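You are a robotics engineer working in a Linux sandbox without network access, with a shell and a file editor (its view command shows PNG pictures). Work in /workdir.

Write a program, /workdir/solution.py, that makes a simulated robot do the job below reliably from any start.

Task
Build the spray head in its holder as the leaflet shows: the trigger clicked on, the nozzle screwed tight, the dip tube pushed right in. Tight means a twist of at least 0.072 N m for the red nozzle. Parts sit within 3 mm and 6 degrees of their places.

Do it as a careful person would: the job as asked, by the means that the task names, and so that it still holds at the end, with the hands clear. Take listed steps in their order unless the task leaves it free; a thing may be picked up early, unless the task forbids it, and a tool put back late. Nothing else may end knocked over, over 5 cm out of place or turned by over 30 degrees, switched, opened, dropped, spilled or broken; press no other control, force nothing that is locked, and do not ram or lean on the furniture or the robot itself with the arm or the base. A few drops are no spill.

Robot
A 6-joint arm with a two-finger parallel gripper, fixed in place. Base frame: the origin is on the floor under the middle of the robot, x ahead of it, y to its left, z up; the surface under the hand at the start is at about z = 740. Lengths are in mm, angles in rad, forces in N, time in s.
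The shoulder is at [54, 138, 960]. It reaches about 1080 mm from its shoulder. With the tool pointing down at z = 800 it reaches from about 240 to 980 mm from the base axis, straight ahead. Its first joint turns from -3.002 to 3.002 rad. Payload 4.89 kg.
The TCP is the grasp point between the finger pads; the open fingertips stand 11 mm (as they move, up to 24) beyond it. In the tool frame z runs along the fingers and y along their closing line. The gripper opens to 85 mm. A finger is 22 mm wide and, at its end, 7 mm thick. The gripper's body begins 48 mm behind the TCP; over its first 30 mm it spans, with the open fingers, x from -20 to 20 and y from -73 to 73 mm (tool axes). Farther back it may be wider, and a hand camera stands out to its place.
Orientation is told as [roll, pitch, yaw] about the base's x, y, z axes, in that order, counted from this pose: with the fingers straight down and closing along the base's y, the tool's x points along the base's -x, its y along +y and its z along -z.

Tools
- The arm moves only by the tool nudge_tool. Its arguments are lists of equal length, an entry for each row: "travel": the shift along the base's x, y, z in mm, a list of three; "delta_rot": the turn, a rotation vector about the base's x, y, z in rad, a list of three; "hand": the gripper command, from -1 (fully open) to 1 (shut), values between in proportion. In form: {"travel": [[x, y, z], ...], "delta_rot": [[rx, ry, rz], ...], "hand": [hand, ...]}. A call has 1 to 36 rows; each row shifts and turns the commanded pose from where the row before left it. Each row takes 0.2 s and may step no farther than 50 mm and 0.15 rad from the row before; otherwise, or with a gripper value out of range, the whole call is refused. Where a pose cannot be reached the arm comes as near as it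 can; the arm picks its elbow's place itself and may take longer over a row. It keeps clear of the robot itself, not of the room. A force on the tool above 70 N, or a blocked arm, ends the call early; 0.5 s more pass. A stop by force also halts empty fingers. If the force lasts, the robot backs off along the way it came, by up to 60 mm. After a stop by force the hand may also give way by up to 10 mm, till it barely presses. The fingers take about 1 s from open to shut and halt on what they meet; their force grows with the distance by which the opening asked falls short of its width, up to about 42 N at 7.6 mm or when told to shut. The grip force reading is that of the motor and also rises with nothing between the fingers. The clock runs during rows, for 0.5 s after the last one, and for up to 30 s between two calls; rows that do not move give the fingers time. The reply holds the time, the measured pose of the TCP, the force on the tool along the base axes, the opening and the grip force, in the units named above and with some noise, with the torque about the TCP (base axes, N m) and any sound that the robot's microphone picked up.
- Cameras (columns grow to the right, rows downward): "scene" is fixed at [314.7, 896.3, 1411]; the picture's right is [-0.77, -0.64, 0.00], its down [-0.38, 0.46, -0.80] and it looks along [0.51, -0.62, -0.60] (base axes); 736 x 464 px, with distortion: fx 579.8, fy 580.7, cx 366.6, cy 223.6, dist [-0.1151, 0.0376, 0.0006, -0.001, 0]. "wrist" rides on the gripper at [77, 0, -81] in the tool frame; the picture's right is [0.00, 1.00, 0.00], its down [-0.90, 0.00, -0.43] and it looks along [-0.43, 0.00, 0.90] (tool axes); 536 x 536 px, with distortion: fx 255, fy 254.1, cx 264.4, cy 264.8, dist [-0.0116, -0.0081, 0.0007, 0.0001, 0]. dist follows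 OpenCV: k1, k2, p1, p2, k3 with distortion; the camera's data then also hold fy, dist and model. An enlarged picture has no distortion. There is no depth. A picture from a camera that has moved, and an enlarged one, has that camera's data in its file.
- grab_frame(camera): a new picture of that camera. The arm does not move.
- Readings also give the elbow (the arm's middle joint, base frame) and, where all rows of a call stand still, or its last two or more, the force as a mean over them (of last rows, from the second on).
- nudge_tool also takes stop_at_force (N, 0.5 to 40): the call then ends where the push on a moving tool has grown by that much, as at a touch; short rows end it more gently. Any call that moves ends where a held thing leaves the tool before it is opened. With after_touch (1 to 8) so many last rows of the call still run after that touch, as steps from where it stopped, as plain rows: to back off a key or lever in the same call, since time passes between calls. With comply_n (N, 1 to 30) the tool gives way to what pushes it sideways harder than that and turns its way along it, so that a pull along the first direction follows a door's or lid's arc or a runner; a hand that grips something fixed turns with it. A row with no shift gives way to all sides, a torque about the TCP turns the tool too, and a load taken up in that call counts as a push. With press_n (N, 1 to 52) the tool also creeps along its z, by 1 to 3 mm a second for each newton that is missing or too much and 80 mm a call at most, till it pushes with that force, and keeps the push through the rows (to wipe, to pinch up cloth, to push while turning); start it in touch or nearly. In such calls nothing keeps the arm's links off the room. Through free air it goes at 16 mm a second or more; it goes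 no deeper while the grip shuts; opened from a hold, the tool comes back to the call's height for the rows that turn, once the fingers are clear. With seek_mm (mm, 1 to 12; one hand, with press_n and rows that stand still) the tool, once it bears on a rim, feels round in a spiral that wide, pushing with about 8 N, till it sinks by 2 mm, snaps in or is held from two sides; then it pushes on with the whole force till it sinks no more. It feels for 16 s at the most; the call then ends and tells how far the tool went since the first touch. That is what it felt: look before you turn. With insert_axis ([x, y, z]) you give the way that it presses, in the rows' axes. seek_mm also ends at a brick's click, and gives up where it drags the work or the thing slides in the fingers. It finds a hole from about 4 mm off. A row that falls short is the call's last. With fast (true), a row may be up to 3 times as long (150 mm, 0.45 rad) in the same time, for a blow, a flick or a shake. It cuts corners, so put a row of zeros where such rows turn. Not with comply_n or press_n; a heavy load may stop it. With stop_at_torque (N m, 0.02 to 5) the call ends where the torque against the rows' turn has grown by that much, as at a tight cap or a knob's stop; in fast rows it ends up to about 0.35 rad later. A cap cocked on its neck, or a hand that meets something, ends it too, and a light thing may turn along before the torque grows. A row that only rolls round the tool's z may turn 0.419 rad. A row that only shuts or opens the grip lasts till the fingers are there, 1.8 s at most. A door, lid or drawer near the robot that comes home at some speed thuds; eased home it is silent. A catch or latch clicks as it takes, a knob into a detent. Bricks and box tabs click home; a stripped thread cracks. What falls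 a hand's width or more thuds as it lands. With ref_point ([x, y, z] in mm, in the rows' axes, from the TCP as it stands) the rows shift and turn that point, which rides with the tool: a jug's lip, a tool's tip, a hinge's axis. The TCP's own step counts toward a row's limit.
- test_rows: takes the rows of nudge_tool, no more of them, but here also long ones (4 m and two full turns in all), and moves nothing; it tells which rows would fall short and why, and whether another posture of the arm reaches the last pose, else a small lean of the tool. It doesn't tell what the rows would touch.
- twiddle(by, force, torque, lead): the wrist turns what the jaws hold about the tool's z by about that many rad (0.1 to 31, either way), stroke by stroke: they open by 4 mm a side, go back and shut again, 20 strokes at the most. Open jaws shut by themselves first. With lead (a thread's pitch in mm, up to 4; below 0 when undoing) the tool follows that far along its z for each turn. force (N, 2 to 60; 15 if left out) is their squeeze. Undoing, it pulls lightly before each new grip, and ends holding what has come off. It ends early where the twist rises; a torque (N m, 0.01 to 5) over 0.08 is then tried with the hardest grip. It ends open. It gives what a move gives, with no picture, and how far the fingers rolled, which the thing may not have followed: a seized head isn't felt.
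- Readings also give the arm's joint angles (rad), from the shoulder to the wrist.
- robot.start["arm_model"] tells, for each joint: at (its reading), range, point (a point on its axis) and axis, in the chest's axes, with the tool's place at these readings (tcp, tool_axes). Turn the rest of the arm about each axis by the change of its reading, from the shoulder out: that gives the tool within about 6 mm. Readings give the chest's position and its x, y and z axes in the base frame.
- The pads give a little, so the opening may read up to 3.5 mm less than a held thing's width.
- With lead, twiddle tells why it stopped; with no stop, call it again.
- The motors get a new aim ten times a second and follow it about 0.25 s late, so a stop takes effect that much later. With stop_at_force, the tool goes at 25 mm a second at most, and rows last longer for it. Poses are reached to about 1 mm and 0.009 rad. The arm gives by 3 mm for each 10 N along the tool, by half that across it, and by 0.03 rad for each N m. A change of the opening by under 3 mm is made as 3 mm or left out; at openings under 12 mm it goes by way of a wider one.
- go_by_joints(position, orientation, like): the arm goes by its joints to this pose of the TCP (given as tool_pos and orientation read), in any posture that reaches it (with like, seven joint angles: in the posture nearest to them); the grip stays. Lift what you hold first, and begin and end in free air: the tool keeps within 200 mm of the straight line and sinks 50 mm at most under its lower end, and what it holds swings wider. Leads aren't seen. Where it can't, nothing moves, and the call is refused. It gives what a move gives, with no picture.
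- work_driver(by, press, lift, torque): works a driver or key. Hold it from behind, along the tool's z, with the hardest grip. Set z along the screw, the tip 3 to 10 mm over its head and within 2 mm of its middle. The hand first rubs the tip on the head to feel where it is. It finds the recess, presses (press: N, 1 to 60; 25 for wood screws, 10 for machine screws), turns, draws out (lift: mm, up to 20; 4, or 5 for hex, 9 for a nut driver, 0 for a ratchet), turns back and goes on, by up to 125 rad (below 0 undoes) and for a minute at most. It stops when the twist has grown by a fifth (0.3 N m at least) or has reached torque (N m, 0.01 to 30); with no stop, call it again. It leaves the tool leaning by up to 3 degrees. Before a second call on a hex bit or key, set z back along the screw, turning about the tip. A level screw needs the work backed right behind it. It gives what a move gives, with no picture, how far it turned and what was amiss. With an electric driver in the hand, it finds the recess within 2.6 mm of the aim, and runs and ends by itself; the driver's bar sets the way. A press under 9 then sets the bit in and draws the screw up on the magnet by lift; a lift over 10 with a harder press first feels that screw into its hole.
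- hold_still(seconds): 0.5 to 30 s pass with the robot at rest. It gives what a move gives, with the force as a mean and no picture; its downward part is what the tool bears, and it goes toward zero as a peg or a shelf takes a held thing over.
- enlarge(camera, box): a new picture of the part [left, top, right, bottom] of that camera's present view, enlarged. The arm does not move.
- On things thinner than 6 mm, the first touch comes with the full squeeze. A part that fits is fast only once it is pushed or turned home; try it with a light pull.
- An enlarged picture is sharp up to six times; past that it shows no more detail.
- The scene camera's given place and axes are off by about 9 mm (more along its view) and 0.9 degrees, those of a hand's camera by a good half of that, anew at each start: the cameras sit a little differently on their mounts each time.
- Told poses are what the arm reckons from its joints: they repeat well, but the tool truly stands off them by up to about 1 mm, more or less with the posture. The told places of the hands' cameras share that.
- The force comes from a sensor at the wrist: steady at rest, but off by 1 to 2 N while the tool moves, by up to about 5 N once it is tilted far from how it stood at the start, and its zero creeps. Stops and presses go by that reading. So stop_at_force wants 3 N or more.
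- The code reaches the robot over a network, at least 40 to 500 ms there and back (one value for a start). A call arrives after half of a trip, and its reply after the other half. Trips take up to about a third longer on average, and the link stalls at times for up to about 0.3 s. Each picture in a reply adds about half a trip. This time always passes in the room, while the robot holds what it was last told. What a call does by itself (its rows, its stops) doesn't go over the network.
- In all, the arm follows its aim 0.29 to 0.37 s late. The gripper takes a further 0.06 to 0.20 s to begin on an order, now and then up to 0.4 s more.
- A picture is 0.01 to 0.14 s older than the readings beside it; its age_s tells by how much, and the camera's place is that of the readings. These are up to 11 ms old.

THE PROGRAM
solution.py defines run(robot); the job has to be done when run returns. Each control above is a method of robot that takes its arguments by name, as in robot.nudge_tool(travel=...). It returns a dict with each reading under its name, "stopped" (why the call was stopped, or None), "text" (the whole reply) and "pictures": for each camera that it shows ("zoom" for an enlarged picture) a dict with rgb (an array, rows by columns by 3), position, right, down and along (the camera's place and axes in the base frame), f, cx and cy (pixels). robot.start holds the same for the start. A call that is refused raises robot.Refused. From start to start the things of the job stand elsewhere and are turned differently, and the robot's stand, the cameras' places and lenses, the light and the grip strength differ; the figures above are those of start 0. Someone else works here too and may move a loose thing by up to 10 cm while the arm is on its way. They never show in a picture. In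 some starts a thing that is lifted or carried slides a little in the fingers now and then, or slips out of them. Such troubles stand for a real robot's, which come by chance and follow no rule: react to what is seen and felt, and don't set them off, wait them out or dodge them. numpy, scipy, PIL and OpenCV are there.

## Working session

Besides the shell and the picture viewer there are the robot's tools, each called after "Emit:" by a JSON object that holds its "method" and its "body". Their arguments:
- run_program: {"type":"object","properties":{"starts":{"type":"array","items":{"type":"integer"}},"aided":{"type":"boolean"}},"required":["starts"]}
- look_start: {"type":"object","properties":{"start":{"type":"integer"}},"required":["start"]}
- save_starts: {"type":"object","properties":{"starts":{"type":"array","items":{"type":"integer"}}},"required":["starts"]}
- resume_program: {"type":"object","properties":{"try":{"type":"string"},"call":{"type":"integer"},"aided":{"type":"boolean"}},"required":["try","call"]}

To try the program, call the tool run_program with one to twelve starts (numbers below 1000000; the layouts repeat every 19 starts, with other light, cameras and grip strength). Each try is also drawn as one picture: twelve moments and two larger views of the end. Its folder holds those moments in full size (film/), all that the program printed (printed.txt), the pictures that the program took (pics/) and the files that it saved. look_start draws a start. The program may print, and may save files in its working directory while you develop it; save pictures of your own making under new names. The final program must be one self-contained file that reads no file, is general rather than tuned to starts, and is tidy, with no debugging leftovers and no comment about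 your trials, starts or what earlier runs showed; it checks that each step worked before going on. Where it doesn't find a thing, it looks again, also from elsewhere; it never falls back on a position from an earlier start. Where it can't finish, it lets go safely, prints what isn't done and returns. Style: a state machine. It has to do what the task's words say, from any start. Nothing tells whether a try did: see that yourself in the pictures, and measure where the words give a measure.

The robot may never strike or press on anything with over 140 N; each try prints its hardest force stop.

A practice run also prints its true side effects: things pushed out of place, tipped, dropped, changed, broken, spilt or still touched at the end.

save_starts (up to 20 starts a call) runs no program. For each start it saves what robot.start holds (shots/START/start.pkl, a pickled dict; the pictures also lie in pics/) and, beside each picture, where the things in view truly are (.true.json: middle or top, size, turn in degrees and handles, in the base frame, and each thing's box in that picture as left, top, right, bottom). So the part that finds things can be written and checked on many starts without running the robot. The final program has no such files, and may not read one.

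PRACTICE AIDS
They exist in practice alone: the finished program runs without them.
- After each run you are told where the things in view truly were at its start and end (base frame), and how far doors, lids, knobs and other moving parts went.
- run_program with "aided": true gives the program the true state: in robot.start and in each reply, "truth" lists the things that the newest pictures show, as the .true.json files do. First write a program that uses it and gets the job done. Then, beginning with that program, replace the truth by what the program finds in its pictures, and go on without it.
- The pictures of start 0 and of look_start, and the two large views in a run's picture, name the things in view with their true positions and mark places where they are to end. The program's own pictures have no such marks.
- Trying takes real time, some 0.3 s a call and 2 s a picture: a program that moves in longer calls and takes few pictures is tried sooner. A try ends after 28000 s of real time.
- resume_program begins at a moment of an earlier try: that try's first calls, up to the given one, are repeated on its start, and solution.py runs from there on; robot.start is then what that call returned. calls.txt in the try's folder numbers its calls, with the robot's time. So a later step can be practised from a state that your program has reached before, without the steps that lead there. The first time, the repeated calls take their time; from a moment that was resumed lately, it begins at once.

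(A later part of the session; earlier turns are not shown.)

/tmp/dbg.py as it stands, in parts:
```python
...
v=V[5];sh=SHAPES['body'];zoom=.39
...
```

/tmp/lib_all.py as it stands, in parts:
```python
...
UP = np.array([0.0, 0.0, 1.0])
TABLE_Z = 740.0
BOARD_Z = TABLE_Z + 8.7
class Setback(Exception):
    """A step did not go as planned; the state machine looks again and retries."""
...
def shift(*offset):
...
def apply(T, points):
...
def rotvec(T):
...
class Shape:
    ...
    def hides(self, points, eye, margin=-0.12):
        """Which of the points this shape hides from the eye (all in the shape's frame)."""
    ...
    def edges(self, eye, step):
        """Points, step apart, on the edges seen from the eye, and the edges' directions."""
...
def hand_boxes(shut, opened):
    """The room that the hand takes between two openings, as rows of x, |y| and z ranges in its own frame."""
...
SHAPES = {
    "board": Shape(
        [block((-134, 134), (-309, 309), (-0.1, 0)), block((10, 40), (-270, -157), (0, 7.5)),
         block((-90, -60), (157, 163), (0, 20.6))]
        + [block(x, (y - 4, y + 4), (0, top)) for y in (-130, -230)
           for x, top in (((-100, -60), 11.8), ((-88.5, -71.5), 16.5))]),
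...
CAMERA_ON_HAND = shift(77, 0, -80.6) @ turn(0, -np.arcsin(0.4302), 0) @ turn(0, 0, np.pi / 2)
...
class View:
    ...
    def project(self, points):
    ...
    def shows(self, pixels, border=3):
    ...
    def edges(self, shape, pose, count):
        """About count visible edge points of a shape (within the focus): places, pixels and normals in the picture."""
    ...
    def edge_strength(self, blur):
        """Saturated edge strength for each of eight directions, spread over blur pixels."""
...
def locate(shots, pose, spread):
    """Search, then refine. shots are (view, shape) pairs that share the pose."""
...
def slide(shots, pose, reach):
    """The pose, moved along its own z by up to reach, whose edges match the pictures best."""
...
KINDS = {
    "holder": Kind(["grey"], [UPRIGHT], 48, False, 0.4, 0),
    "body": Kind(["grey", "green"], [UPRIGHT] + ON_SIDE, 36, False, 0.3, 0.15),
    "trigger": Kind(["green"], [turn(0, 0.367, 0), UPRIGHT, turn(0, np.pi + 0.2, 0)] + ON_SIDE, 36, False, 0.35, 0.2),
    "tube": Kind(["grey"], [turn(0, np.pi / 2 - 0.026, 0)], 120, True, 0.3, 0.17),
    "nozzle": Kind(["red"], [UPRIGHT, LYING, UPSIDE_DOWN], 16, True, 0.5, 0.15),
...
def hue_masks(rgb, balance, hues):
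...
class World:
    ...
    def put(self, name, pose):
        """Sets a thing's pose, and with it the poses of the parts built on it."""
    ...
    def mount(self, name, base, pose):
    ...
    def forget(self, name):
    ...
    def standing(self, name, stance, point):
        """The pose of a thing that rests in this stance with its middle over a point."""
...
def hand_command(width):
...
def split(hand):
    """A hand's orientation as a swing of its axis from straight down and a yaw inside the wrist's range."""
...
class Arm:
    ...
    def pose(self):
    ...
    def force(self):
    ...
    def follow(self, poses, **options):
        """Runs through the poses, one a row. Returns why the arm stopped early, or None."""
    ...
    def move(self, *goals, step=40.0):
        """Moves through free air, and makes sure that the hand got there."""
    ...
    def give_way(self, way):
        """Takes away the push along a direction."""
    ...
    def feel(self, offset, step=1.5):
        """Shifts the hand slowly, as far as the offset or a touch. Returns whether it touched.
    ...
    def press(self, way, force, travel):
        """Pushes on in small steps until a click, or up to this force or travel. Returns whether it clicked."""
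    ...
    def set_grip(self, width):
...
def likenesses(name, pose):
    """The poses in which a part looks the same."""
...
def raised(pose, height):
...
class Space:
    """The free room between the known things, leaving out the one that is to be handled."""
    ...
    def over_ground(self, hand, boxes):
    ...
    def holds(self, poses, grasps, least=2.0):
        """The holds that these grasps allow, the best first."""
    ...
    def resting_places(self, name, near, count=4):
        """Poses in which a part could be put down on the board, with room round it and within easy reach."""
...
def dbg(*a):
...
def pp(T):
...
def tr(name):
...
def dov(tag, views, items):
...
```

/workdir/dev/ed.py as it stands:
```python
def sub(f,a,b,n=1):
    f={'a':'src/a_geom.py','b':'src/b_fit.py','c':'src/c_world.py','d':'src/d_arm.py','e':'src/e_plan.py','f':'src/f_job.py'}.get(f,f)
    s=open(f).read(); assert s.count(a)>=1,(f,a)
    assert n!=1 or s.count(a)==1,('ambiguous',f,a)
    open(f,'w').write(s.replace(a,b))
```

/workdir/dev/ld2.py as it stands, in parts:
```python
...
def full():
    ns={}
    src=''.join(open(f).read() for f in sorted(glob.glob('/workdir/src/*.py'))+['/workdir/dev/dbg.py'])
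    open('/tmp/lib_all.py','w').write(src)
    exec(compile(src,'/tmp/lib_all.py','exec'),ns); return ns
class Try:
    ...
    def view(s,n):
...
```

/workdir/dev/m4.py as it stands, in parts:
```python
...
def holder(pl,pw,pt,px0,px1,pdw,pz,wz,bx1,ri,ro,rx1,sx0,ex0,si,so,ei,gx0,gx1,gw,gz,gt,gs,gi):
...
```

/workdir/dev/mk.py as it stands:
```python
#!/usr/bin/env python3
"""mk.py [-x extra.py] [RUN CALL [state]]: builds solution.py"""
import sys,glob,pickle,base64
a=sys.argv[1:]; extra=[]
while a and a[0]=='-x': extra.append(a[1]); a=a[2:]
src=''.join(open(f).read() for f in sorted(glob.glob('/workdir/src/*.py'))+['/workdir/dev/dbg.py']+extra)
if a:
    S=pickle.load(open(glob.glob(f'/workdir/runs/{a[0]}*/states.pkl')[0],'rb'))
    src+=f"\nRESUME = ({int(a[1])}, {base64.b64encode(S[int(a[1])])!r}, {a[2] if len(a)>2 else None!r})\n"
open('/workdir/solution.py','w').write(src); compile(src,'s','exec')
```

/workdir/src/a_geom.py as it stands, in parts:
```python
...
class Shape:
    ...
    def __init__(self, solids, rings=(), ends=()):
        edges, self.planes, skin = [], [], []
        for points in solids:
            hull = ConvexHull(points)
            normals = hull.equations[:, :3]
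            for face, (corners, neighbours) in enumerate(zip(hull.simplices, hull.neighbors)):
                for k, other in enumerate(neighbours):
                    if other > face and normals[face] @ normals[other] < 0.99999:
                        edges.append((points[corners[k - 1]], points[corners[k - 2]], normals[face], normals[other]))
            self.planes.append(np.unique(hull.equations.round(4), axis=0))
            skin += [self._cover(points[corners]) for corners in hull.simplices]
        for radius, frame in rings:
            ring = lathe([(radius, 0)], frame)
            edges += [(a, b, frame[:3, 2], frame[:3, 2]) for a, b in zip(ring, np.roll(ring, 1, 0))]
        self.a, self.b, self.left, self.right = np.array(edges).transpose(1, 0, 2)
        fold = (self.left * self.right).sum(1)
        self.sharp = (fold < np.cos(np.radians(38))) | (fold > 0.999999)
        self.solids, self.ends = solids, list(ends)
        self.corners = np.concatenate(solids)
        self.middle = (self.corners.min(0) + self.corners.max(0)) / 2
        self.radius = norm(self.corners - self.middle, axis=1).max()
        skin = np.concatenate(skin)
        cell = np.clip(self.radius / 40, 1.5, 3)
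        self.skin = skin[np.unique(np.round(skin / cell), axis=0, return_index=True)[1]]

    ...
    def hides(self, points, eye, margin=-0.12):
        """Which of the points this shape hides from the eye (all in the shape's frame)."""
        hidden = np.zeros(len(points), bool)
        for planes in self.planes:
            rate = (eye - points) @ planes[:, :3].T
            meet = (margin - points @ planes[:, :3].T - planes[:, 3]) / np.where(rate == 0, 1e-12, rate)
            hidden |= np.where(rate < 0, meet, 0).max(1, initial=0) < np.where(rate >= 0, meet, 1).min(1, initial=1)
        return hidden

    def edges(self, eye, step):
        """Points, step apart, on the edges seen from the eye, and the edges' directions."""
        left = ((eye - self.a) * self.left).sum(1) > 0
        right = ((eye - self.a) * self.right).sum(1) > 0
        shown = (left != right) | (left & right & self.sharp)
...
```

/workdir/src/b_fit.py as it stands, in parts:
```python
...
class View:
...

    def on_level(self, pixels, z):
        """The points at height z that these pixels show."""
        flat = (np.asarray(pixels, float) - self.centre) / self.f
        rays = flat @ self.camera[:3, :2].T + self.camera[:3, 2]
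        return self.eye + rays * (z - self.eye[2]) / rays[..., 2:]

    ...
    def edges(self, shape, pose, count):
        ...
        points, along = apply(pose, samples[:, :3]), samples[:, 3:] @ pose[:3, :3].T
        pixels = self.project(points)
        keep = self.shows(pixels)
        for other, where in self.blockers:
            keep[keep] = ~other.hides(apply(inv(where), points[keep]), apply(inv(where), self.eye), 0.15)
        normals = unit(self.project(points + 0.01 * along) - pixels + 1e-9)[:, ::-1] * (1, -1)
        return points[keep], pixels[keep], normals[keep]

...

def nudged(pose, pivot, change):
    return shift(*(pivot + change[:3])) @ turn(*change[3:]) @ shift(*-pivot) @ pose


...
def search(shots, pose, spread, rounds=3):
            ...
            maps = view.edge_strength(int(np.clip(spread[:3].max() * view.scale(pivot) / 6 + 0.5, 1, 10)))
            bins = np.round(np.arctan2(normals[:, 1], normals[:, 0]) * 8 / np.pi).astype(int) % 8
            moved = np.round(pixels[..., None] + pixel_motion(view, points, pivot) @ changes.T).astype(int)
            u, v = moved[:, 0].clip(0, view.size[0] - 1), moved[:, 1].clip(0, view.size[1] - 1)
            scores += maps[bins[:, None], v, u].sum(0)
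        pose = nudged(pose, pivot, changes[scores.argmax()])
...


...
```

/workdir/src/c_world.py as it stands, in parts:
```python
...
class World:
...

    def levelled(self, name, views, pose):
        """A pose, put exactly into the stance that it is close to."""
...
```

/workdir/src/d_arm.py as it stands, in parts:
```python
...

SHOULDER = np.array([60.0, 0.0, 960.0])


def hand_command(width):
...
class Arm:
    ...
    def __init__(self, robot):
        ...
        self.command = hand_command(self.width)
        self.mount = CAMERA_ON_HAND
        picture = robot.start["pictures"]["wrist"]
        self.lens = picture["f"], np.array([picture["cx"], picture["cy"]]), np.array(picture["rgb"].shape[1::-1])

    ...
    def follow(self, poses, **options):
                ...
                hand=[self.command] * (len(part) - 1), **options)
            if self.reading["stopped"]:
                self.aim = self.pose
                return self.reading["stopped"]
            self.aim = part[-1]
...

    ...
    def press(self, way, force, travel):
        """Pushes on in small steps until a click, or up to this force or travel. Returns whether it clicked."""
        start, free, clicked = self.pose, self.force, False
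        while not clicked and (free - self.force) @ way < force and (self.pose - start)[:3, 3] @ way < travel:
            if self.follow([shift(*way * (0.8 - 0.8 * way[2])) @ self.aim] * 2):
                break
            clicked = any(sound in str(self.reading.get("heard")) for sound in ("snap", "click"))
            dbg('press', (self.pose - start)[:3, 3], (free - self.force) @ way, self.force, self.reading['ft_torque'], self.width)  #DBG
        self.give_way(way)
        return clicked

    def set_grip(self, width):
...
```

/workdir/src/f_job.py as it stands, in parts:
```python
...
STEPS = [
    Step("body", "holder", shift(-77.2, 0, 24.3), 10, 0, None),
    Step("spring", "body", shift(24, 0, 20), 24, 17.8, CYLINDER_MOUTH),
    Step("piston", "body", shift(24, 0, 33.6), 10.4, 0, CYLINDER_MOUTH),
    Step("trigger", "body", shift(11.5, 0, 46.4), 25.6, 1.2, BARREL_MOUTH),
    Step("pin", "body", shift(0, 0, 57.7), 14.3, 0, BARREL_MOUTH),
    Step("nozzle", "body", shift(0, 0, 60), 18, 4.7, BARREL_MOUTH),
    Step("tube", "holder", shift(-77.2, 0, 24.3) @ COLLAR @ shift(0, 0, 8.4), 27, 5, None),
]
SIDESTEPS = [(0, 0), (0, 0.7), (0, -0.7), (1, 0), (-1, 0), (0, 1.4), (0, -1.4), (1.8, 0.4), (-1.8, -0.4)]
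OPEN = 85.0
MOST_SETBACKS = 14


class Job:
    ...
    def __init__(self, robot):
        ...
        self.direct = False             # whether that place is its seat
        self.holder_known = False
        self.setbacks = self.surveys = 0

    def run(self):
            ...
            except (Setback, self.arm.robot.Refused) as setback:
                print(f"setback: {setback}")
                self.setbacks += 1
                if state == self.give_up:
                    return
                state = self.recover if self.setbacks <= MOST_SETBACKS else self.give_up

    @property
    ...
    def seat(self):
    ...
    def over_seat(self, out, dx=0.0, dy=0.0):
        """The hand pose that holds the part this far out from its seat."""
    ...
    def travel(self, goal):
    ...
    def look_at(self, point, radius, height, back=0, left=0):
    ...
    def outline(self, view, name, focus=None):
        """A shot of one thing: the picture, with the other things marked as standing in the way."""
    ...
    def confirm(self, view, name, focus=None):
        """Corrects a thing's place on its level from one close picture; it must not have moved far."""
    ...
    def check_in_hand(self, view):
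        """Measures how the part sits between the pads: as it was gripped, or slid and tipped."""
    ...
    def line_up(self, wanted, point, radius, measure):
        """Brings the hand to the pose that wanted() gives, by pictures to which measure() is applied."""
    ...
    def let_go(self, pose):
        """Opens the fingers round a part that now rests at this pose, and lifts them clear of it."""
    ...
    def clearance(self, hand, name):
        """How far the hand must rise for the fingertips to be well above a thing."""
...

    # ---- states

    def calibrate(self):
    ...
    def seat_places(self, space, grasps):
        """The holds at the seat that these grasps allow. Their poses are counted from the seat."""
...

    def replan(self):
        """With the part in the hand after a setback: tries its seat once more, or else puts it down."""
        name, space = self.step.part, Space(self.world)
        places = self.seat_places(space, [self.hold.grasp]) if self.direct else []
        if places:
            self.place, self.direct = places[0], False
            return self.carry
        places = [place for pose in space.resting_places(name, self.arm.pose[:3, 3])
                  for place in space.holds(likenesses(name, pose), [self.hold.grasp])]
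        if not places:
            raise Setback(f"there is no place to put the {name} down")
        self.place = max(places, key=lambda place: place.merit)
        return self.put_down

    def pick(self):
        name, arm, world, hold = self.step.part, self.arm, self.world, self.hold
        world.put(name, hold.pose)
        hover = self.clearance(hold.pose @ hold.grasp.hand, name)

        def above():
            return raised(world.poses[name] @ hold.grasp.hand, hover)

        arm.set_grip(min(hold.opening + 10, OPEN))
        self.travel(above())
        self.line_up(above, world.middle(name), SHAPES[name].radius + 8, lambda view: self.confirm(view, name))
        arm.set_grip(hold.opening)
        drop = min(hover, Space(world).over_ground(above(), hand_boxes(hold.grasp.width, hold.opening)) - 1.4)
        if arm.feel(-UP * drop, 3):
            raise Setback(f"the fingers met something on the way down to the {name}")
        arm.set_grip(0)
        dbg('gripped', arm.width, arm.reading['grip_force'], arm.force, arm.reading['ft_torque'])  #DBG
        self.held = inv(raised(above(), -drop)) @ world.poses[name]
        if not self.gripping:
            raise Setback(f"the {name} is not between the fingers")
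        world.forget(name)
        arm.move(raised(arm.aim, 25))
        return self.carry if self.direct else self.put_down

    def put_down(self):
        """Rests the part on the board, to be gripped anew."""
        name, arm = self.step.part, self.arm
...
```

View /tmp/a.jpg

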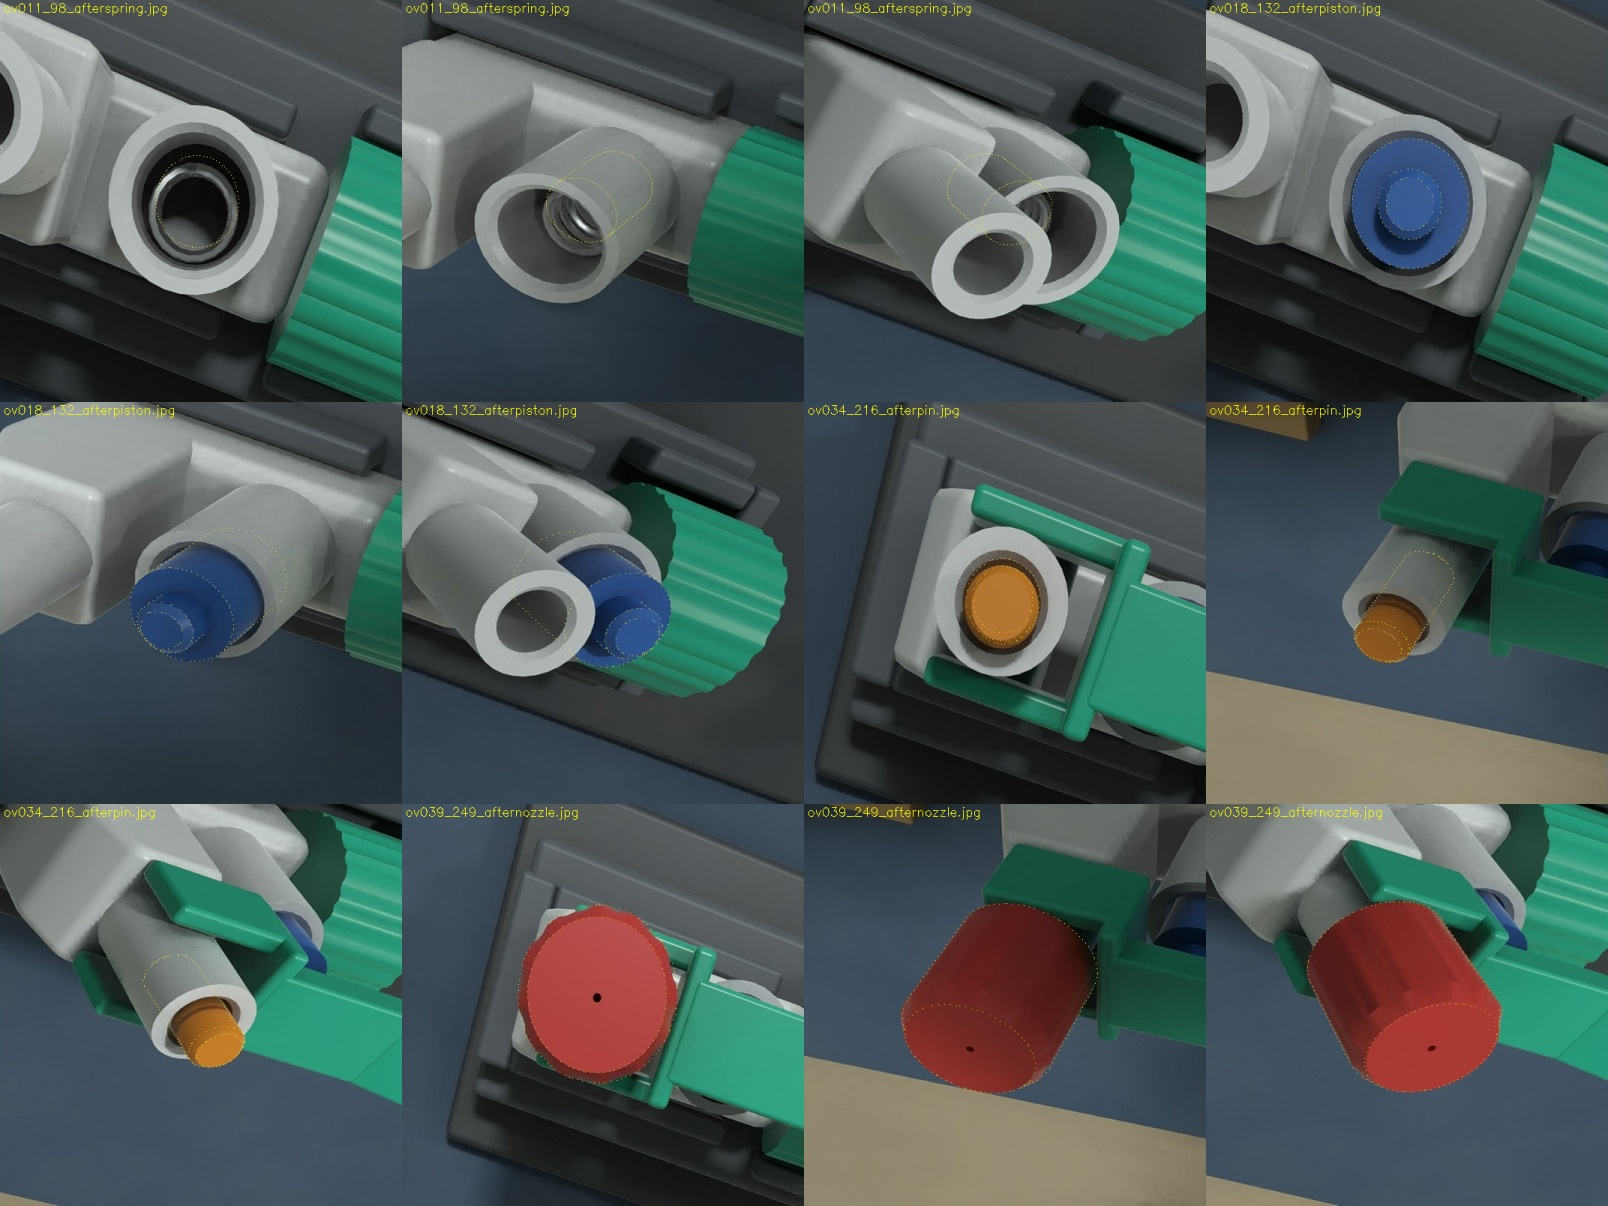

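```bash
cd /workdir; python3 - <<'E'
import sys; sys.path.insert(0,'dev')
from ed import sub
sub('a',"        self.solids, self.ends = solids, list(ends)\n","        self.solids, self.rings, self.ends = solids, rings, list(ends)\n")
sub('a','''np.where(rate >= 0, meet, 1).min(1, initial=1)
        return hidden
''','''np.where(rate >= 0, meet, 1).min(1, initial=1)
        for radius, frame in self.rings:  # what lies in a bore shows through its mouth
            inner, outer = apply(inv(frame), points), apply(inv(frame), eye)
            mouth = inner + (outer - inner) * inner[:, 2:] / (inner[:, 2:] - outer[2])
            hidden &= (inner[:, 2] * outer[2] > 0) | (norm([inner[:, :2], mouth[:, :2]], axis=2).max(0) > radius - 0.3)
        return hidden
''')
sub('d','''        self.mount = CAMERA_ON_HAND
''','''        self.mount = CAMERA_ON_HAND
        self.clicks = 0
''')
sub('d','''            if self.reading["stopped"]:
                self.aim = self.pose
''','''            self.clicks += any(sound in str(self.reading.get("heard")) for sound in ("snap", "click"))
            if self.reading["stopped"]:
                self.aim = self.pose
''')
sub('d','''        """Pushes on in small steps until a click, or up to this force or travel. Returns whether it clicked."""
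        start, free, clicked = self.pose, self.force, False
        while not clicked and (free - self.force) @ way < force and (self.pose - start)[:3, 3] @ way < travel:
            if self.follow([shift(*way * (0.8 - 0.8 * way[2])) @ self.aim] * 2):
                break
            clicked = any(sound in str(self.reading.get("heard")) for sound in ("snap", "click"))
            dbg('press', (self.pose - start)[:3, 3], (free - self.force) @ way, self.force, self.reading['ft_torque'], self.width)  #DBG
        self.give_way(way)
        return clicked
''','''        """Pushes on in small steps until a click, or up to this force or travel. Returns whether it met the force."""
        start, free, clicks, push = self.pose, self.force, self.clicks, 0.0
        while self.clicks == clicks and push < force and (self.pose - start)[:3, 3] @ way < travel:
            if self.follow([shift(*way * (0.8 - 0.8 * way[2])) @ self.aim] * 2):
                break
            push = (free - self.force) @ way
            dbg('press', (self.pose - start)[:3, 3], push, self.force, self.reading['ft_torque'], self.width)  #DBG
        self.give_way(way)
        return push >= force

    def screw(self, angle, torque):
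        """Turns what is held along its thread (back, if angle < 0). Returns whether the twist reached the torque."""
        self.reading = self.robot.twiddle(by=angle, force=15, torque=torque, lead=float(np.copysign(NOZZLE_PITCH, angle)))
        dbg('twiddled', {k: self.reading.get(k) for k in ('stopped', 'heard', 'fingers rolled', 'strokes', 'width')})  #DBG
        self.aim, self.command = self.pose, hand_command(self.width)
        return "torque asked" in str(self.reading["stopped"])
''')
sub('d','''SHOULDER = np.array([60.0, 0.0, 960.0])
''','''SHOULDER = np.array([60.0, 0.0, 960.0])
NOZZLE_PITCH = 2.0
''')
sub('f','shift(0, 0, 8.4), 27, 5, None)','shift(0, 0, 7.3), 28, 5, None)')
sub('f','''MOST_SETBACKS = 14
''','''NOZZLE_TORQUE = 0.12
MOST_SETBACKS = 14
''')
sub('f','''                if state == self.give_up:
                    return
                state = self.recover if self.setbacks <= MOST_SETBACKS else self.give_up
''','''                last_resorts = {self.give_up: self.set_free, self.set_free: None}
                state = last_resorts.get(state, self.recover if self.setbacks <= MOST_SETBACKS else self.give_up)
''')
sub('f','''        self.holder_known = False
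        self.setbacks''','''        self.fastened = False           # whether the click, the twist or the push has been felt
        self.holder_known = False
        self.setbacks''')
s=open('src/f_job.py').read()
i=s.index('    def replan(self):'); 
s=s[:i]+'''    def replan(self):
        """With the part in the hand after a setback: tries its seat once more, or else puts it down."""
        places = self.seat_places(Space(self.world), [self.hold.grasp]) if self.direct else []
        self.direct = False
        self.place = places[0] if places else self.resting_place()
        return self.carry if places else self.put_down

    def pick(self):
        name, arm, world, hold = self.step.part, self.arm, self.world, self.hold
        world.put(name, hold.pose)
        hover = self.clearance(hold.pose @ hold.grasp.hand, name)

        def above():
            return raised(world.poses[name] @ hold.grasp.hand, hover)

        arm.set_grip(min(hold.opening + 10, OPEN))
        self.travel(above())
        self.line_up(above, world.middle(name), SHAPES[name].radius + 8, lambda view: self.confirm(view, name))
        arm.set_grip(hold.opening)
        drop = min(hover, Space(world).over_ground(above(), hand_boxes(hold.grasp.width, hold.opening)) - 1.4)
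        if arm.feel(-UP * drop, 3):
            raise Setback(f"the fingers met something on the way down to the {name}")
        arm.set_grip(0)
        dbg('gripped', arm.width, arm.reading['grip_force'], arm.force, arm.reading['ft_torque'])  #DBG
        self.held = inv(raised(above(), -drop)) @ world.poses[name]
        if not self.gripping:
            raise Setback(f"the {name} is not between the fingers")
        world.forget(name)
        self.draw_out()
        arm.move(raised(arm.aim, 25))
        return self.carry if self.direct else self.put_down

    def put_down(self):
        """Rests the part on the board, to be gripped anew."""
        name, arm = self.step.part, self.arm
        hover = 8 + SHAPES[name].radius / 4
        self.travel(raised(self.place.pose, hover) @ inv(self.held))
        if not self.gripping:
            raise Setback(f"the {name} has left the fingers")
        arm.feel(-UP * (hover - 7), 3) or arm.feel(-UP * 11, 1)
        dbg('put down', (arm.pose @ self.held - self.place.pose)[:3, 3])  #DBG
        self.let_go(self.place.pose)
        return self.find

    def carry(self):
        """Brings the part over its seat and lines it up there."""
        step, arm = self.step, self.arm
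        lift = 40 if step.part == "tube" else 5

        def above():
            return raised(self.over_seat(step.clear + 3), lift)

        def measure(view):
            self.check_in_hand(view)
            self.confirm(view, step.base, step.mouth)

        self.travel(raised(above(), 25))
        if not self.gripping:
            raise Setback(f"the {step.part} has left the fingers")
        if arm.feel(-UP * 25, 3):
            raise Setback(f"the {step.part} met something above its seat")
        self.line_up(above, apply(self.seat, (0, 0, step.clear)), {"body": 45, "trigger": 45, "tube": 130}.get(step.part, 30), measure)
        if arm.feel(-UP * lift):
            raise Setback(f"the {step.part} met something above its seat")
        return self.insert

    def insert(self):
        """Eases the part in. Where it lands on a rim, it is lifted off and tried a little to the side."""
        step, arm, way = self.step, self.arm, -self.seat[:3, 2]
        out, arm.clicks = step.clear + 3, 0
        for dx, dy in SIDESTEPS:
            arm.move(self.over_seat(out, dx, dy))
            touched = arm.feel(way * (out - step.loose + 2.5 * (step.part != "spring")), 1)
            dbg('insert', dx, dy, touched, 'out', self.out, arm.force)  #DBG
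            if not self.gripping:
                raise Setback(f"the {step.part} has left the fingers")
            if self.out < step.loose + 3:
                self.fastened = True
                return {"trigger": self.click_trigger, "nozzle": self.screw_nozzle, "tube": self.push_tube}.get(step.part, self.release)
            out = self.out + 2
            arm.move(self.over_seat(out, dx, dy))
        raise Setback(f"the {step.part} does not go in")

    def click_trigger(self):
        if not self.arm.clicks:
            self.arm.press(-self.seat[:3, 2], 32, 5)
        self.fastened = self.arm.clicks > 0
        return self.release

    def screw_nozzle(self):
        self.fastened = self.arm.screw(25, NOZZLE_TORQUE)
        return self.release

    def push_tube(self):
        """Pushes the tube to the bottom of its socket, with less force than would slide the holder."""
        self.fastened = self.arm.press(-self.seat[:3, 2], 7, 10)
        return self.release

    def release(self):
        self.let_go(self.seat @ self.place.pose)
        return self.inspect

    def inspect(self):
        """Makes sure by pictures that the part sits in its place. If it sits badly, it is fitted anew."""
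        step, world = self.step, self.world
        name, shape = step.part, SHAPES[step.part]
        for places in (((0, 0), (70, 95), (70, -95)), ((20, 25), (120, 40), (20, -70))):
            views = [self.look_at(world.middle(name), shape.radius + 12, 230, back, left) for back, left in places]
            base = locate([self.outline(view, step.base) for view in views], world.poses[step.base], (2, 2, 0, 0, 0, 0.02))
            dbg('base', base.support, (base.pose - world.poses[step.base])[:3, 3], rotvec(base.pose @ inv(world.poses[step.base]))[2])  #DBG
            if base.support > 0.5:
                world.put(step.base, base.pose)
            shots = [self.outline(view, name) for view in views]
            fit = locate(shots, slide(shots, self.seat @ self.place.pose, 16), (3, 3, 2, 0.04, 0.04, 0.04))
            dbg('AFTER', name, fit.support, pp(inv(self.seat @ self.place.pose) @ fit.pose), tr(name), tr('body'))  #DBG
            dov('after' + name, [s[0] for s in shots], [(shape, fit.pose)])  #DBG
            offset = inv(self.seat @ self.place.pose) @ fit.pose
            middle = apply(offset, shape.middle) - shape.middle
            if fit.support > 0.4 and self.fastened and norm(middle[:2]) < 3 and abs(middle[2]) < 2 and offset[2, 2] > np.cos(0.09):
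                world.mount(name, step.base, fit.pose)
                self.built.append(name)
                return self.find if self.step else self.finish
        if fit.support > 0.4:
            world.put(name, fit.pose)
            self.count_setback(f"the {name} is not home")
            return self.plan
        world.forget(name)
        raise Setback(f"the {name} is not in its place")

    def finish(self):
        """A last look at the whole head."""
        views = [self.look_at(self.world.middle("body"), 70, 260, 70, left) for left in (95, -95)]
        amiss = [name for name in ("body", "trigger", "nozzle")
                 if locate([self.outline(view, name) for view in views], self.world.poses[name], (2, 2, 1, 0, 0, 0.02)).support < 0.4]
        print(f"not done: the {' and the '.join(amiss)} no longer in place" if amiss else "done: the spray head is built")

    def recover(self):
        """Gets the hand into free air, with the part if it still has it."""
        self.retreat()
        return self.find if self.surveys else self.calibrate

    def give_up(self):
        print("not done: " + ", ".join(step.part for step in STEPS[len(self.built):]))
        self.retreat()
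        if self.held is not None:
            self.place = self.resting_place()
            self.put_down()

    def set_free(self):
        """The last resort: lowers what the hand holds until it rests, lets go and moves clear."""
        if self.gripping:
            self.arm.feel(-UP * (self.arm.pose[2, 3] - TABLE_Z), 3)
            self.arm.set_grip(self.hold.opening)
        self.arm.feel(UP * 80, 4)
'''
open('src/f_job.py','w').write(s)
sub('f','''    # ---- states
''','''    def draw_out(self):
        """Takes the held part off its seat, if it is on it, along the way in."""
        step, arm = self.step, self.arm
        if step.base not in self.world.poses:
            return
        offset = (inv(self.seat) @ arm.pose @ self.held)[:3, 3]
        if norm(offset[:2]) < 6 and -10 < offset[2] < step.clear + 2:
            if step.part == "nozzle" and offset[2] < step.loose - 1:
                arm.screw(-20, 3 * NOZZLE_TORQUE)
                arm.set_grip(0)
            if arm.feel(self.seat[:3, 2] * max(step.clear + 3 - self.out, 1), 2):
                raise Setback(f"the {step.part} is stuck")

    def retreat(self):
        """Lifts the hand clear of everything, with the part if it still has it."""
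        arm = self.arm
        if self.held is not None:
            self.holder_known = False
            if self.gripping:
                self.draw_out()
            else:
                name, self.held = self.step.part, None
                self.world.put(name, self.world.standing(name, KINDS[name].stances[0], arm.pose[:3, 3]))
                arm.set_grip(self.hold.opening)
        arm.feel(UP * np.clip(BOARD_Z + 160 - arm.pose[2, 3], 2, 80), 4)
        if self.held is None:
            arm.set_grip(OPEN)

    def resting_place(self):
        """The best place to put the held part down."""
        name, space = self.step.part, Space(self.world)
        places = [place for pose in space.resting_places(name, self.arm.pose[:3, 3])
                  for place in space.holds(likenesses(name, pose), [self.hold.grasp])]
        if not places:
            raise Setback(f"there is no place to put the {name} down")
        return max(places, key=lambda place: place.merit)

    # ---- states
''')
sub('f','''                print(f"setback: {setback}")
                self.setbacks += 1
                last_resorts = {self.give_up: self.set_free, self.set_free: None}
                state = last_resorts.get(state, self.recover if self.setbacks <= MOST_SETBACKS else self.give_up)
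''','''                last_resorts = {self.give_up: self.set_free, self.set_free: None}
                state = last_resorts.get(state, self.after_setback(setback, self.recover))

    def after_setback(self, what, state):
        """The state to go on with, unless too much has gone wrong."""
        print(f"setback: {what}")
        self.setbacks += 1
        return state if self.setbacks <= MOST_SETBACKS else self.give_up
''')
sub('f','''            self.count_setback(f"the {name} is not home")
            return self.plan
''','''            return self.after_setback(f"the {name} is not home", self.plan)
''')
E
cat > dev/t_insp.py <<'E'
import sys,time; sys.path.insert(0,'/workdir/dev')
from ld2 import *
ns=full(); globals().update(ns)
import re
for run in sys.argv[1:]:
    T=Try(ns,run)
    for m in re.finditer(r'\[(\d+)\] STATE inspect (\w+)',open(T.dir+'/printed.txt').read()):
        n,name=int(m[1]),m[2]
        job=T.job(n); W=job.world; step=job.step; shape=SHAPES[name]
        views=[T.view(n+k) for k in (2,4,6)]
        base=locate([job.outline(v,step.base) for v in views],W.poses[step.base],(2,2,0,0,0,.02))
        d=(base.pose-W.poses[step.base])[:3,3]; W.put(step.base,base.pose)
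        shots=[job.outline(v,name) for v in views]; seat=job.seat@job.place.pose
        fit=locate(shots,slide(shots,seat,16),(3,3,2,.04,.04,.04)); off=inv(seat)@fit.pose
        print(run,name,'base',round(base.support,2),d,'fit',round(fit.support,2),apply(off,shape.middle)-shape.middle,np.arccos(off[2,2]).round(3))
        if name=='body':  # nothing there
            W.mount('body','holder',fit.pose)
            for st in STEPS[1:6]:
                shots=[job.outline(v,st.part) if W.put(st.part,fit.pose@st.seat) is None else 0 for v in views]
                f=locate(shots,slide(shots,fit.pose@st.seat,16),(3,3,2,.04,.04,.04)); W.forget(st.part)
                print('    absent',st.part,round(f.support,2),(inv(fit.pose@st.seat)@f.pose)[:3,3])
E
python3 dev/t_insp.py 016_start6 016_start23 017_start6 016_start21
```

```text
016_start6 body base 0.86 [-0.41 -0.13  0.  ] fit 0.84 [0.34 0.56 0.46] 0.002
    absent spring 0.55 [  0.78   4.39 -13.28]
    absent piston 0.59 [-0.4   0.22 -8.17]
    absent trigger 0.38 [  1.83  -0.48 -15.61]
    absent pin 0.66 [ -0.62   0.87 -16.37]
    absent nozzle 0.37 [ 3.93  0.54 -7.29]
016_start6 spring base 0.68 [0.1  0.02 0.  ] fit 0.73 [-1.28 -0.47 -3.61] 0.053
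016_start6 piston base 0.65 [0.28 0.23 0.  ] fit 0.45 [ 0.24  0.71 -7.3 ] 0.025
016_start6 trigger base 0.81 [-0.37 -0.61 -0.  ] fit 0.84 [ 0.11 -0.07 -0.12] 0.007
016_start6 pin base 0.54 [-0.75  0.08 -0.  ] fit 0.59 [  0.38  -0.09 -12.88] 0.033
016_start6 nozzle base 0.46 [ 0.54 -0.23  0.  ] fit 0.69 [ 0.4   0.12 -0.17] 0.026
016_start6 tube base 0.88 [-1.45 -0.26  0.  ] fit 0.91 [-0.27 -0.51  8.82] 0.005
016_start23 body base 0.81 [ 0.52 -0.06 -0.  ] fit 0.82 [ 0.53 -0.02  0.63] 0.003
    absent spring 0.46 [ 4.13  1.33 10.25]
    absent piston 0.57 [ 0.25 -0.72 -8.07]
    absent trigger 0.35 [ -3.27   3.12 -16.68]
    absent pin 0.56 [ -1.51   2.36 -14.59]
    absent nozzle 0.45 [  1.3   -3.11 -13.96]
016_start23 spring base 0.51 [ 0.3  -0.28  0.  ] fit 0.59 [ -0.06  -1.79 -12.14] 0.025
016_start23 piston base 0.71 [0.13 0.23 0.  ] fit 0.86 [0.45 0.15 0.46] 0.01
016_start23 trigger base 0.82 [ 0.34 -0.26  0.  ] fit 0.84 [ 0.09 -0.27 -0.1 ] 0.021
016_start23 pin base 0.58 [ 0.34  0.26 -0.  ] fit 0.5 [ 0.7  -0.03 -5.09] 0.046
016_start23 nozzle base 0.56 [-0.71 -0.01 -0.  ] fit 0.71 [-0.06  0.    0.56] 0.025
017_start6 tube base 0.62 [-2.46 -1.3   0.  ] fit 0.88 [ -0.23  -0.37 -10.04] 0.004
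016_start21 body base 0.82 [ 0.5 -0.8 -0. ] fit 0.87 [-0.22  0.17  0.96] 0.004
    absent spring 0.48 [-0.43  1.61 13.18]
    absent piston 0.61 [ 0.04 -0.27 -8.09]
    absent trigger 0.41 [ 0.21 -0.2  -3.01]
    absent pin 0.51 [ -0.34   0.86 -16.32]
    absent nozzle 0.38 [-0.02  3.68 -8.34]
016_start21 spring base 0.63 [ 0.2  -0.08  0.  ] fit 0.94 [ -0.95  -1.09 -10.63] 0.014
016_start21 piston base 0.67 [ 0.62  0.06 -0.  ] fit 0.29 [-0.29  1.46 -8.2 ] 0.054
016_start21 trigger base 0.79 [-0.14  0.63 -0.  ] fit 0.85 [ 0.03 -0.67 -0.48] 0.007
016_start21 pin base 0.72 [ 0.2   0.64 -0.  ] fit 0.63 [-0.1   0.49 -5.62] 0.002
016_start21 nozzle base 0.66 [ 0.24 -0.29 -0.  ] fit 0.65 [-0.18  0.06 -0.06] 0.022
016_start21 tube base 0.84 [-0.15 -2.2   0.  ] fit 0.84 [  1.68   1.51 -13.24] 0.092
```

```bash
cd /workdir; sed -i 's/fit=locate(shots,slide(shots,seat,16),(3,3,2,.04,.04,.04))/fit=locate(shots,slide(shots,seat,16) if shape.ends else seat,(2.5,2.5,2.5,.03,.03,.03))/; s/f=locate(shots,slide(shots,fit.pose@st.seat,16),(3,3,2,.04,.04,.04))/f=locate(shots,fit.pose@st.seat,(2.5,2.5,2.5,.03,.03,.03))/' dev/t_insp.py; python3 dev/t_insp.py 016_start6 016_start23 016_start21
```

```text
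016_start6 body base 0.86 [-0.41 -0.13  0.  ] fit 0.85 [0.34 0.56 0.46] 0.003
    absent spring 0.45 [-3.44 -0.47 -0.36]
    absent piston 0.61 [ 0.34 -0.13 -3.64]
    absent trigger 0.35 [-0.88 -0.97  1.77]
    absent pin 0.45 [ 0.2   0.09 -1.06]
    absent nozzle 0.33 [ 4.17  0.99 -2.87]
016_start6 spring base 0.68 [0.1  0.02 0.  ] fit 0.66 [-0.92 -1.08  0.08] 0.029
016_start6 piston base 0.65 [0.28 0.23 0.  ] fit 0.72 [0.08 0.57 0.07] 0.002
016_start6 trigger base 0.81 [-0.37 -0.61 -0.  ] fit 0.85 [ 0.12 -0.07 -0.12] 0.008
016_start6 pin base 0.54 [-0.75  0.08 -0.  ] fit 0.68 [0.27 0.07 0.17] 0.002
016_start6 nozzle base 0.46 [ 0.54 -0.23  0.  ] fit 0.68 [ 0.4   0.12 -0.17] 0.025
016_start6 tube base 0.88 [-1.45 -0.26  0.  ] fit 0.91 [-0.26 -0.51  8.85] 0.005
016_start23 body base 0.81 [ 0.52 -0.06 -0.  ] fit 0.82 [ 0.54 -0.01  0.63] 0.003
    absent spring 0.44 [-1.49  2.46  0.42]
    absent piston 0.56 [ 0.59 -0.07 -3.25]
    absent trigger 0.34 [-1.46  1.82  1.46]
    absent pin 0.57 [ 0.62  0.68 -4.2 ]
    absent nozzle 0.29 [-1.53  2.95 -4.07]
016_start23 spring base 0.51 [ 0.3  -0.28  0.  ] fit 0.61 [ 1.24 -1.14  1.12] 0.023
016_start23 piston base 0.71 [0.13 0.23 0.  ] fit 0.85 [0.45 0.15 0.46] 0.01
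016_start23 trigger base 0.82 [ 0.34 -0.26  0.  ] fit 0.84 [ 0.1  -0.34 -0.02] 0.008
016_start23 pin base 0.58 [ 0.34  0.26 -0.  ] fit 0.57 [-0.22  0.3   0.69] 0.009
016_start23 nozzle base 0.56 [-0.71 -0.01 -0.  ] fit 0.7 [-0.05 -0.01  0.54] 0.024
016_start21 body base 0.82 [ 0.5 -0.8 -0. ] fit 0.87 [-0.22  0.17  0.97] 0.005
    absent spring 0.54 [-1.75  2.75 -0.35]
    absent piston 0.59 [ 0.51 -0.32 -3.51]
    absent trigger 0.42 [-0.66 -0.57 -1.05]
    absent pin 0.5 [ 0.52  0.12 -1.22]
    absent nozzle 0.32 [-1.12  3.44 -4.99]
016_start21 spring base 0.63 [ 0.2  -0.08  0.  ] fit 0.7 [-1.02 -0.8   0.28] 0.043
016_start21 piston base 0.67 [ 0.62  0.06 -0.  ] fit 0.69 [-0.23 -0.32 -0.1 ] 0.009
016_start21 trigger base 0.79 [-0.14  0.63 -0.  ] fit 0.84 [ 0.07 -0.65 -0.34] 0.004
016_start21 pin base 0.72 [ 0.2   0.64 -0.  ] fit 0.75 [-0.07  0.5  -0.15] 0.005
016_start21 nozzle base 0.66 [ 0.24 -0.29 -0.  ] fit 0.64 [-0.18  0.06 -0.06] 0.022
016_start21 tube base 0.84 [-0.15 -2.2   0.  ] fit 0.76 [  1.07   1.52 -12.82] 0.072
```

```bash
cd /workdir; cat > dev/t_insp2.py <<'E'
import sys,time; sys.path.insert(0,'/workdir/dev')
from ld2 import *
ns=full(); globals().update(ns)
import re
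def strength(v,shape,pose):
    p,px,nr=v.edges(shape,pose,300)
    if not len(p): return 0
    bins=np.round(np.arctan2(nr[:,1],nr[:,0])*8/np.pi).astype(int)%8; u,w=px.round().astype(int).T
    return v.edge_strength(2)[bins,w,u].mean()
def colour(W,v,name,pose):
    shape=SHAPES[name]; pts=shape.skin[::max(1,len(shape.skin)//400)]
    pts=apply(pose,pts); px=v.project(pts); keep=v.shows(px)
    for o,wh in v.blockers: keep[keep]=~o.hides(apply(inv(wh),pts[keep]),apply(inv(wh),v.eye),.15)
    u,w=px[keep].round().astype(int).T
    return sum(hue_masks(v.rgb,W.balance,KINDS[name].hues))[w,u].mean() if keep.any() else -1
for run in sys.argv[1:]:
    T=Try(ns,run)
    for m in re.finditer(r'\[(\d+)\] STATE inspect (\w+)',open(T.dir+'/printed.txt').read()):
        n,name=int(m[1]),m[2]
        job=T.job(n); W=job.world; step=job.step; shape=SHAPES[name]
        views=[T.view(n+k) for k in (2,4,6)]
        shots=[job.outline(v,name) for v in views]; seat=job.seat@job.place.pose
        fit=locate(shots,slide(shots,seat,16) if shape.ends else seat,(2.5,2.5,2.5,.03,.03,.03))
        print(run,name,'fit',round(fit.support,2),'edge',np.array([strength(v,shape,fit.pose) for v,_ in shots]),'col',np.array([colour(W,v,name,fit.pose) for v,_ in shots]))
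        if name=='body':  # nothing there
            W.mount('body','holder',fit.pose)
            for st in STEPS[1:6]:
                shots=[job.outline(v,st.part) if W.put(st.part,fit.pose@st.seat) is None else 0 for v in views]
                f=locate(shots,fit.pose@st.seat,(2.5,2.5,2.5,.03,.03,.03)); W.forget(st.part)
                print('    absent',st.part,round(f.support,2),'edge',np.array([strength(v,s,f.pose) for v,s in shots]),'col',np.array([colour(W,v,st.part,f.pose) for v,_ in shots]))
E
python3 dev/t_insp2.py 016_start6 016_start23 016_start21
```

```text
016_start6 body fit 0.84 edge [0.76 0.67 0.71] col [1. 1. 1.]
    absent spring 0.5 edge [0.35 0.2  0.28] col [1. 1. 1.]
    absent piston 0.61 edge [0.54 0.36 0.4 ] col [0. 0. 0.]
    absent trigger 0.37 edge [0.47 0.13 0.13] col [0.19 0.   0.04]
    absent pin 0.47 edge [0.66 0.37 0.37] col [0. 0. 0.]
    absent nozzle 0.34 edge [0.43 0.09 0.08] col [0. 0. 0.]
016_start6 spring fit 0.65 edge [0.67 0.83 0.77] col [1. 1. 1.]
016_start6 piston fit 0.71 edge [0.66 0.55 0.69] col [0.91 0.78 0.75]
016_start6 trigger fit 0.84 edge [0.72 0.58 0.73] col [0.94 0.96 0.98]
016_start6 pin fit 0.67 edge [0.6  0.63 0.61] col [0.69 0.78 0.74]
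016_start6 nozzle fit 0.69 edge [0.72 0.7  0.67] col [0.83 0.8  0.84]
016_start6 tube fit 0.92 edge [0.8  0.8  0.82] col [0.9  0.93 0.91]
016_start23 body fit 0.84 edge [0.73 0.7  0.75] col [1. 1. 1.]
    absent spring 0.38 edge [0.36 0.31 0.25] col [1. 1. 1.]
    absent piston 0.55 edge [0.51 0.33 0.43] col [0. 0. 0.]
    absent trigger 0.34 edge [0.43 0.08 0.25] col [0.17 0.   0.13]
    absent pin 0.54 edge [0.64 0.63 0.46] col [0. 0. 0.]
    absent nozzle 0.3 edge [0.2  0.11 0.47] col [0. 0. 0.]
016_start23 spring fit 0.63 edge [0.82 0.61 0.29] col [1. 1. 1.]
016_start23 piston fit 0.87 edge [0.73 0.58 0.63] col [0.95 0.79 0.66]
016_start23 trigger fit 0.85 edge [0.69 0.5  0.63] col [0.93 0.99 0.98]
016_start23 pin fit 0.55 edge [0.6  0.49 0.61] col [0.86 0.73 0.74]
016_start23 nozzle fit 0.71 edge [0.73 0.65 0.74] col [0.83 0.79 0.84]
016_start21 body fit 0.86 edge [0.77 0.74 0.75] col [1. 1. 1.]
    absent spring 0.51 edge [0.39 0.28 0.29] col [1. 1. 1.]
    absent piston 0.6 edge [0.57 0.38 0.39] col [0. 0. 0.]
    absent trigger 0.43 edge [0.42 0.13 0.26] col [0.17 0.01 0.12]
    absent pin 0.51 edge [0.64 0.3  0.22] col [0. 0. 0.]
    absent nozzle 0.3 edge [0.19 0.11 0.33] col [0. 0. 0.]
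016_start21 spring fit 0.68 edge [0.77 0.54 0.6 ] col [0.99 1.   1.  ]
016_start21 piston fit 0.67 edge [0.75 0.44 0.63] col [0.97 0.79 0.75]
016_start21 trigger fit 0.85 edge [0.71 0.5  0.67] col [0.96 0.99 0.98]
016_start21 pin fit 0.74 edge [0.8  0.47 0.63] col [0.68 0.82 0.71]
016_start21 nozzle fit 0.66 edge [0.74 0.45 0.74] col [0.82 0.77 0.8 ]
016_start21 tube fit 0.83 edge [0.73 0.64 0.81] col [0.94 0.98 0.91]
```

```bash
cd /workdir; python3 - <<'E'
import sys; sys.path.insert(0,'dev')
from ed import sub
sub('b','''        pixels = self.project(points)
        keep = self.shows(pixels)
        for other, where in self.blockers:
            keep[keep] = ~other.hides(apply(inv(where), points[keep]), apply(inv(where), self.eye), 0.15)
        normals''','''        pixels, keep = self.project(points), self.sees(points)
        normals''')
sub('b','''    def on_level(self, pixels, z):''','''    def sees(self, points):
        """Which points are in the picture with none of the blockers in front of them."""
        seen = self.shows(self.project(points))
        for other, where in self.blockers:
            seen[seen] = ~other.hides(apply(inv(where), points[seen]), apply(inv(where), self.eye), 0.15)
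        return seen

    def on_level(self, pixels, z):''')
sub('b','''            bins = np.round(np.arctan2(normals[:, 1], normals[:, 0]) * 8 / np.pi).astype(int) % 8
''','')
sub('b','maps[bins[:, None], v, u]','maps[direction_bins(normals)[:, None], v, u]')
sub('b','''def nudged(pose''','''def direction_bins(normals):
    return np.round(np.arctan2(normals[:, 1], normals[:, 0]) * 8 / np.pi).astype(int) % 8


def nudged(pose''')
sub('c','''    def levelled(self''','''    def presence(self, shots, name, pose):
        """How surely these shots show a thing at this pose, by its colour and by its edges: from 0 to 1."""
        colours, edges = [], []
        for view, shape in shots:
            skin = apply(pose, shape.skin)
            u, v = view.project(skin[view.sees(skin)]).round().astype(int).T
            colours += list(sum(hue_masks(view.rgb, self.balance, KINDS[name].hues))[v, u])
            _, pixels, normals = view.edges(shape, pose, 300)
            u, v = pixels.round().astype(int).T
            edges += list(view.edge_strength(2)[direction_bins(normals), v, u])
        return min(sum(values) / max(len(values), 20) for values in (colours, edges))

    def levelled(self''')
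sub('f','''            fit = locate(shots, slide(shots, self.seat @ self.place.pose, 16), (3, 3, 2, 0.04, 0.04, 0.04))
            dbg('AFTER', name, fit.support, pp(inv(self.seat @ self.place.pose) @ fit.pose), tr(name), tr('body'))  #DBG
            dov('after' + name, [s[0] for s in shots], [(shape, fit.pose)])  #DBG
            offset = inv(self.seat @ self.place.pose) @ fit.pose
            middle = apply(offset, shape.middle) - shape.middle
            if fit.support > 0.4 and self.fastened and norm(middle[:2]) < 3 and abs(middle[2]) < 2 and offset[2, 2] > np.cos(0.09):
                world.mount(name, step.base, fit.pose)
                self.built.append(name)
                return self.find if self.step else self.finish
        if fit.support > 0.4:
            world.put(name, fit.pose)
''','''            home = self.seat @ self.place.pose
            fit = locate(shots, slide(shots, home, 20) if shape.ends else home, (2.5, 2.5, 2.5, 0.03, 0.03, 0.03))
            offset = inv(home) @ fit.pose
            across, along = np.split(apply(offset, shape.middle) - shape.middle, [2])
            dbg('AFTER', name, fit.support, world.presence(shots, name, fit.pose), across, along, np.arccos(offset[2, 2]), self.fastened, tr(name), tr('body'))  #DBG
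            dov('after' + name, [s[0] for s in shots], [(shape, fit.pose)])  #DBG
            if (self.fastened and world.presence(shots, name, fit.pose) > 0.42
                    and norm(across) < 3 and norm(along) < 2.2 and offset[2, 2] > np.cos(0.1)):
                world.mount(name, step.base, fit.pose)
                self.built.append(name)
                return self.find if self.step else self.finish
        fits = [locate(shots, home @ shift(0, 0, out), (4, 4, 4, 0.2, 0.2, 0.1)) for out in (3, 8, 13)]
        fit = max([fit] + fits, key=lambda fit: world.presence(shots, name, fit.pose))
        if world.presence(shots, name, fit.pose) > 0.42:
            world.put(name, fit.pose)
''')
sub('f','''        amiss = [name for name in ("body", "trigger", "nozzle")
                 if locate([self.outline(view, name) for view in views], self.world.poses[name], (2, 2, 1, 0, 0, 0.02)).support < 0.4]
        print(f"not done: the {' and the '.join(amiss)} no longer in place" if amiss else "done: the spray head is built")
''','''        amiss = []
        for name in ("body", "trigger", "nozzle"):
            shots = [self.outline(view, name) for view in views]
            fit = locate(shots, self.world.poses[name], (2, 2, 1, 0, 0, 0.02))
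            dbg('FINAL', name, fit.support, self.world.presence(shots, name, fit.pose), tr(name))  #DBG
            amiss += [name] * (self.world.presence(shots, name, fit.pose) < 0.42)
        dbg('FINAL', tr('holder'), tr('tube'))  #DBG
        print("not done, out of place: " + ", ".join(amiss) if amiss else "done: the spray head is built")
''')
E
sed -i 's/\* (self.world.presence(shots, name, fit.pose) < 0.42)/* int(self.world.presence(shots, name, fit.pose) < 0.42)/' src/f_job.py
python3 dev/mk.py 016_start21 243
```

```text
(no output)
```

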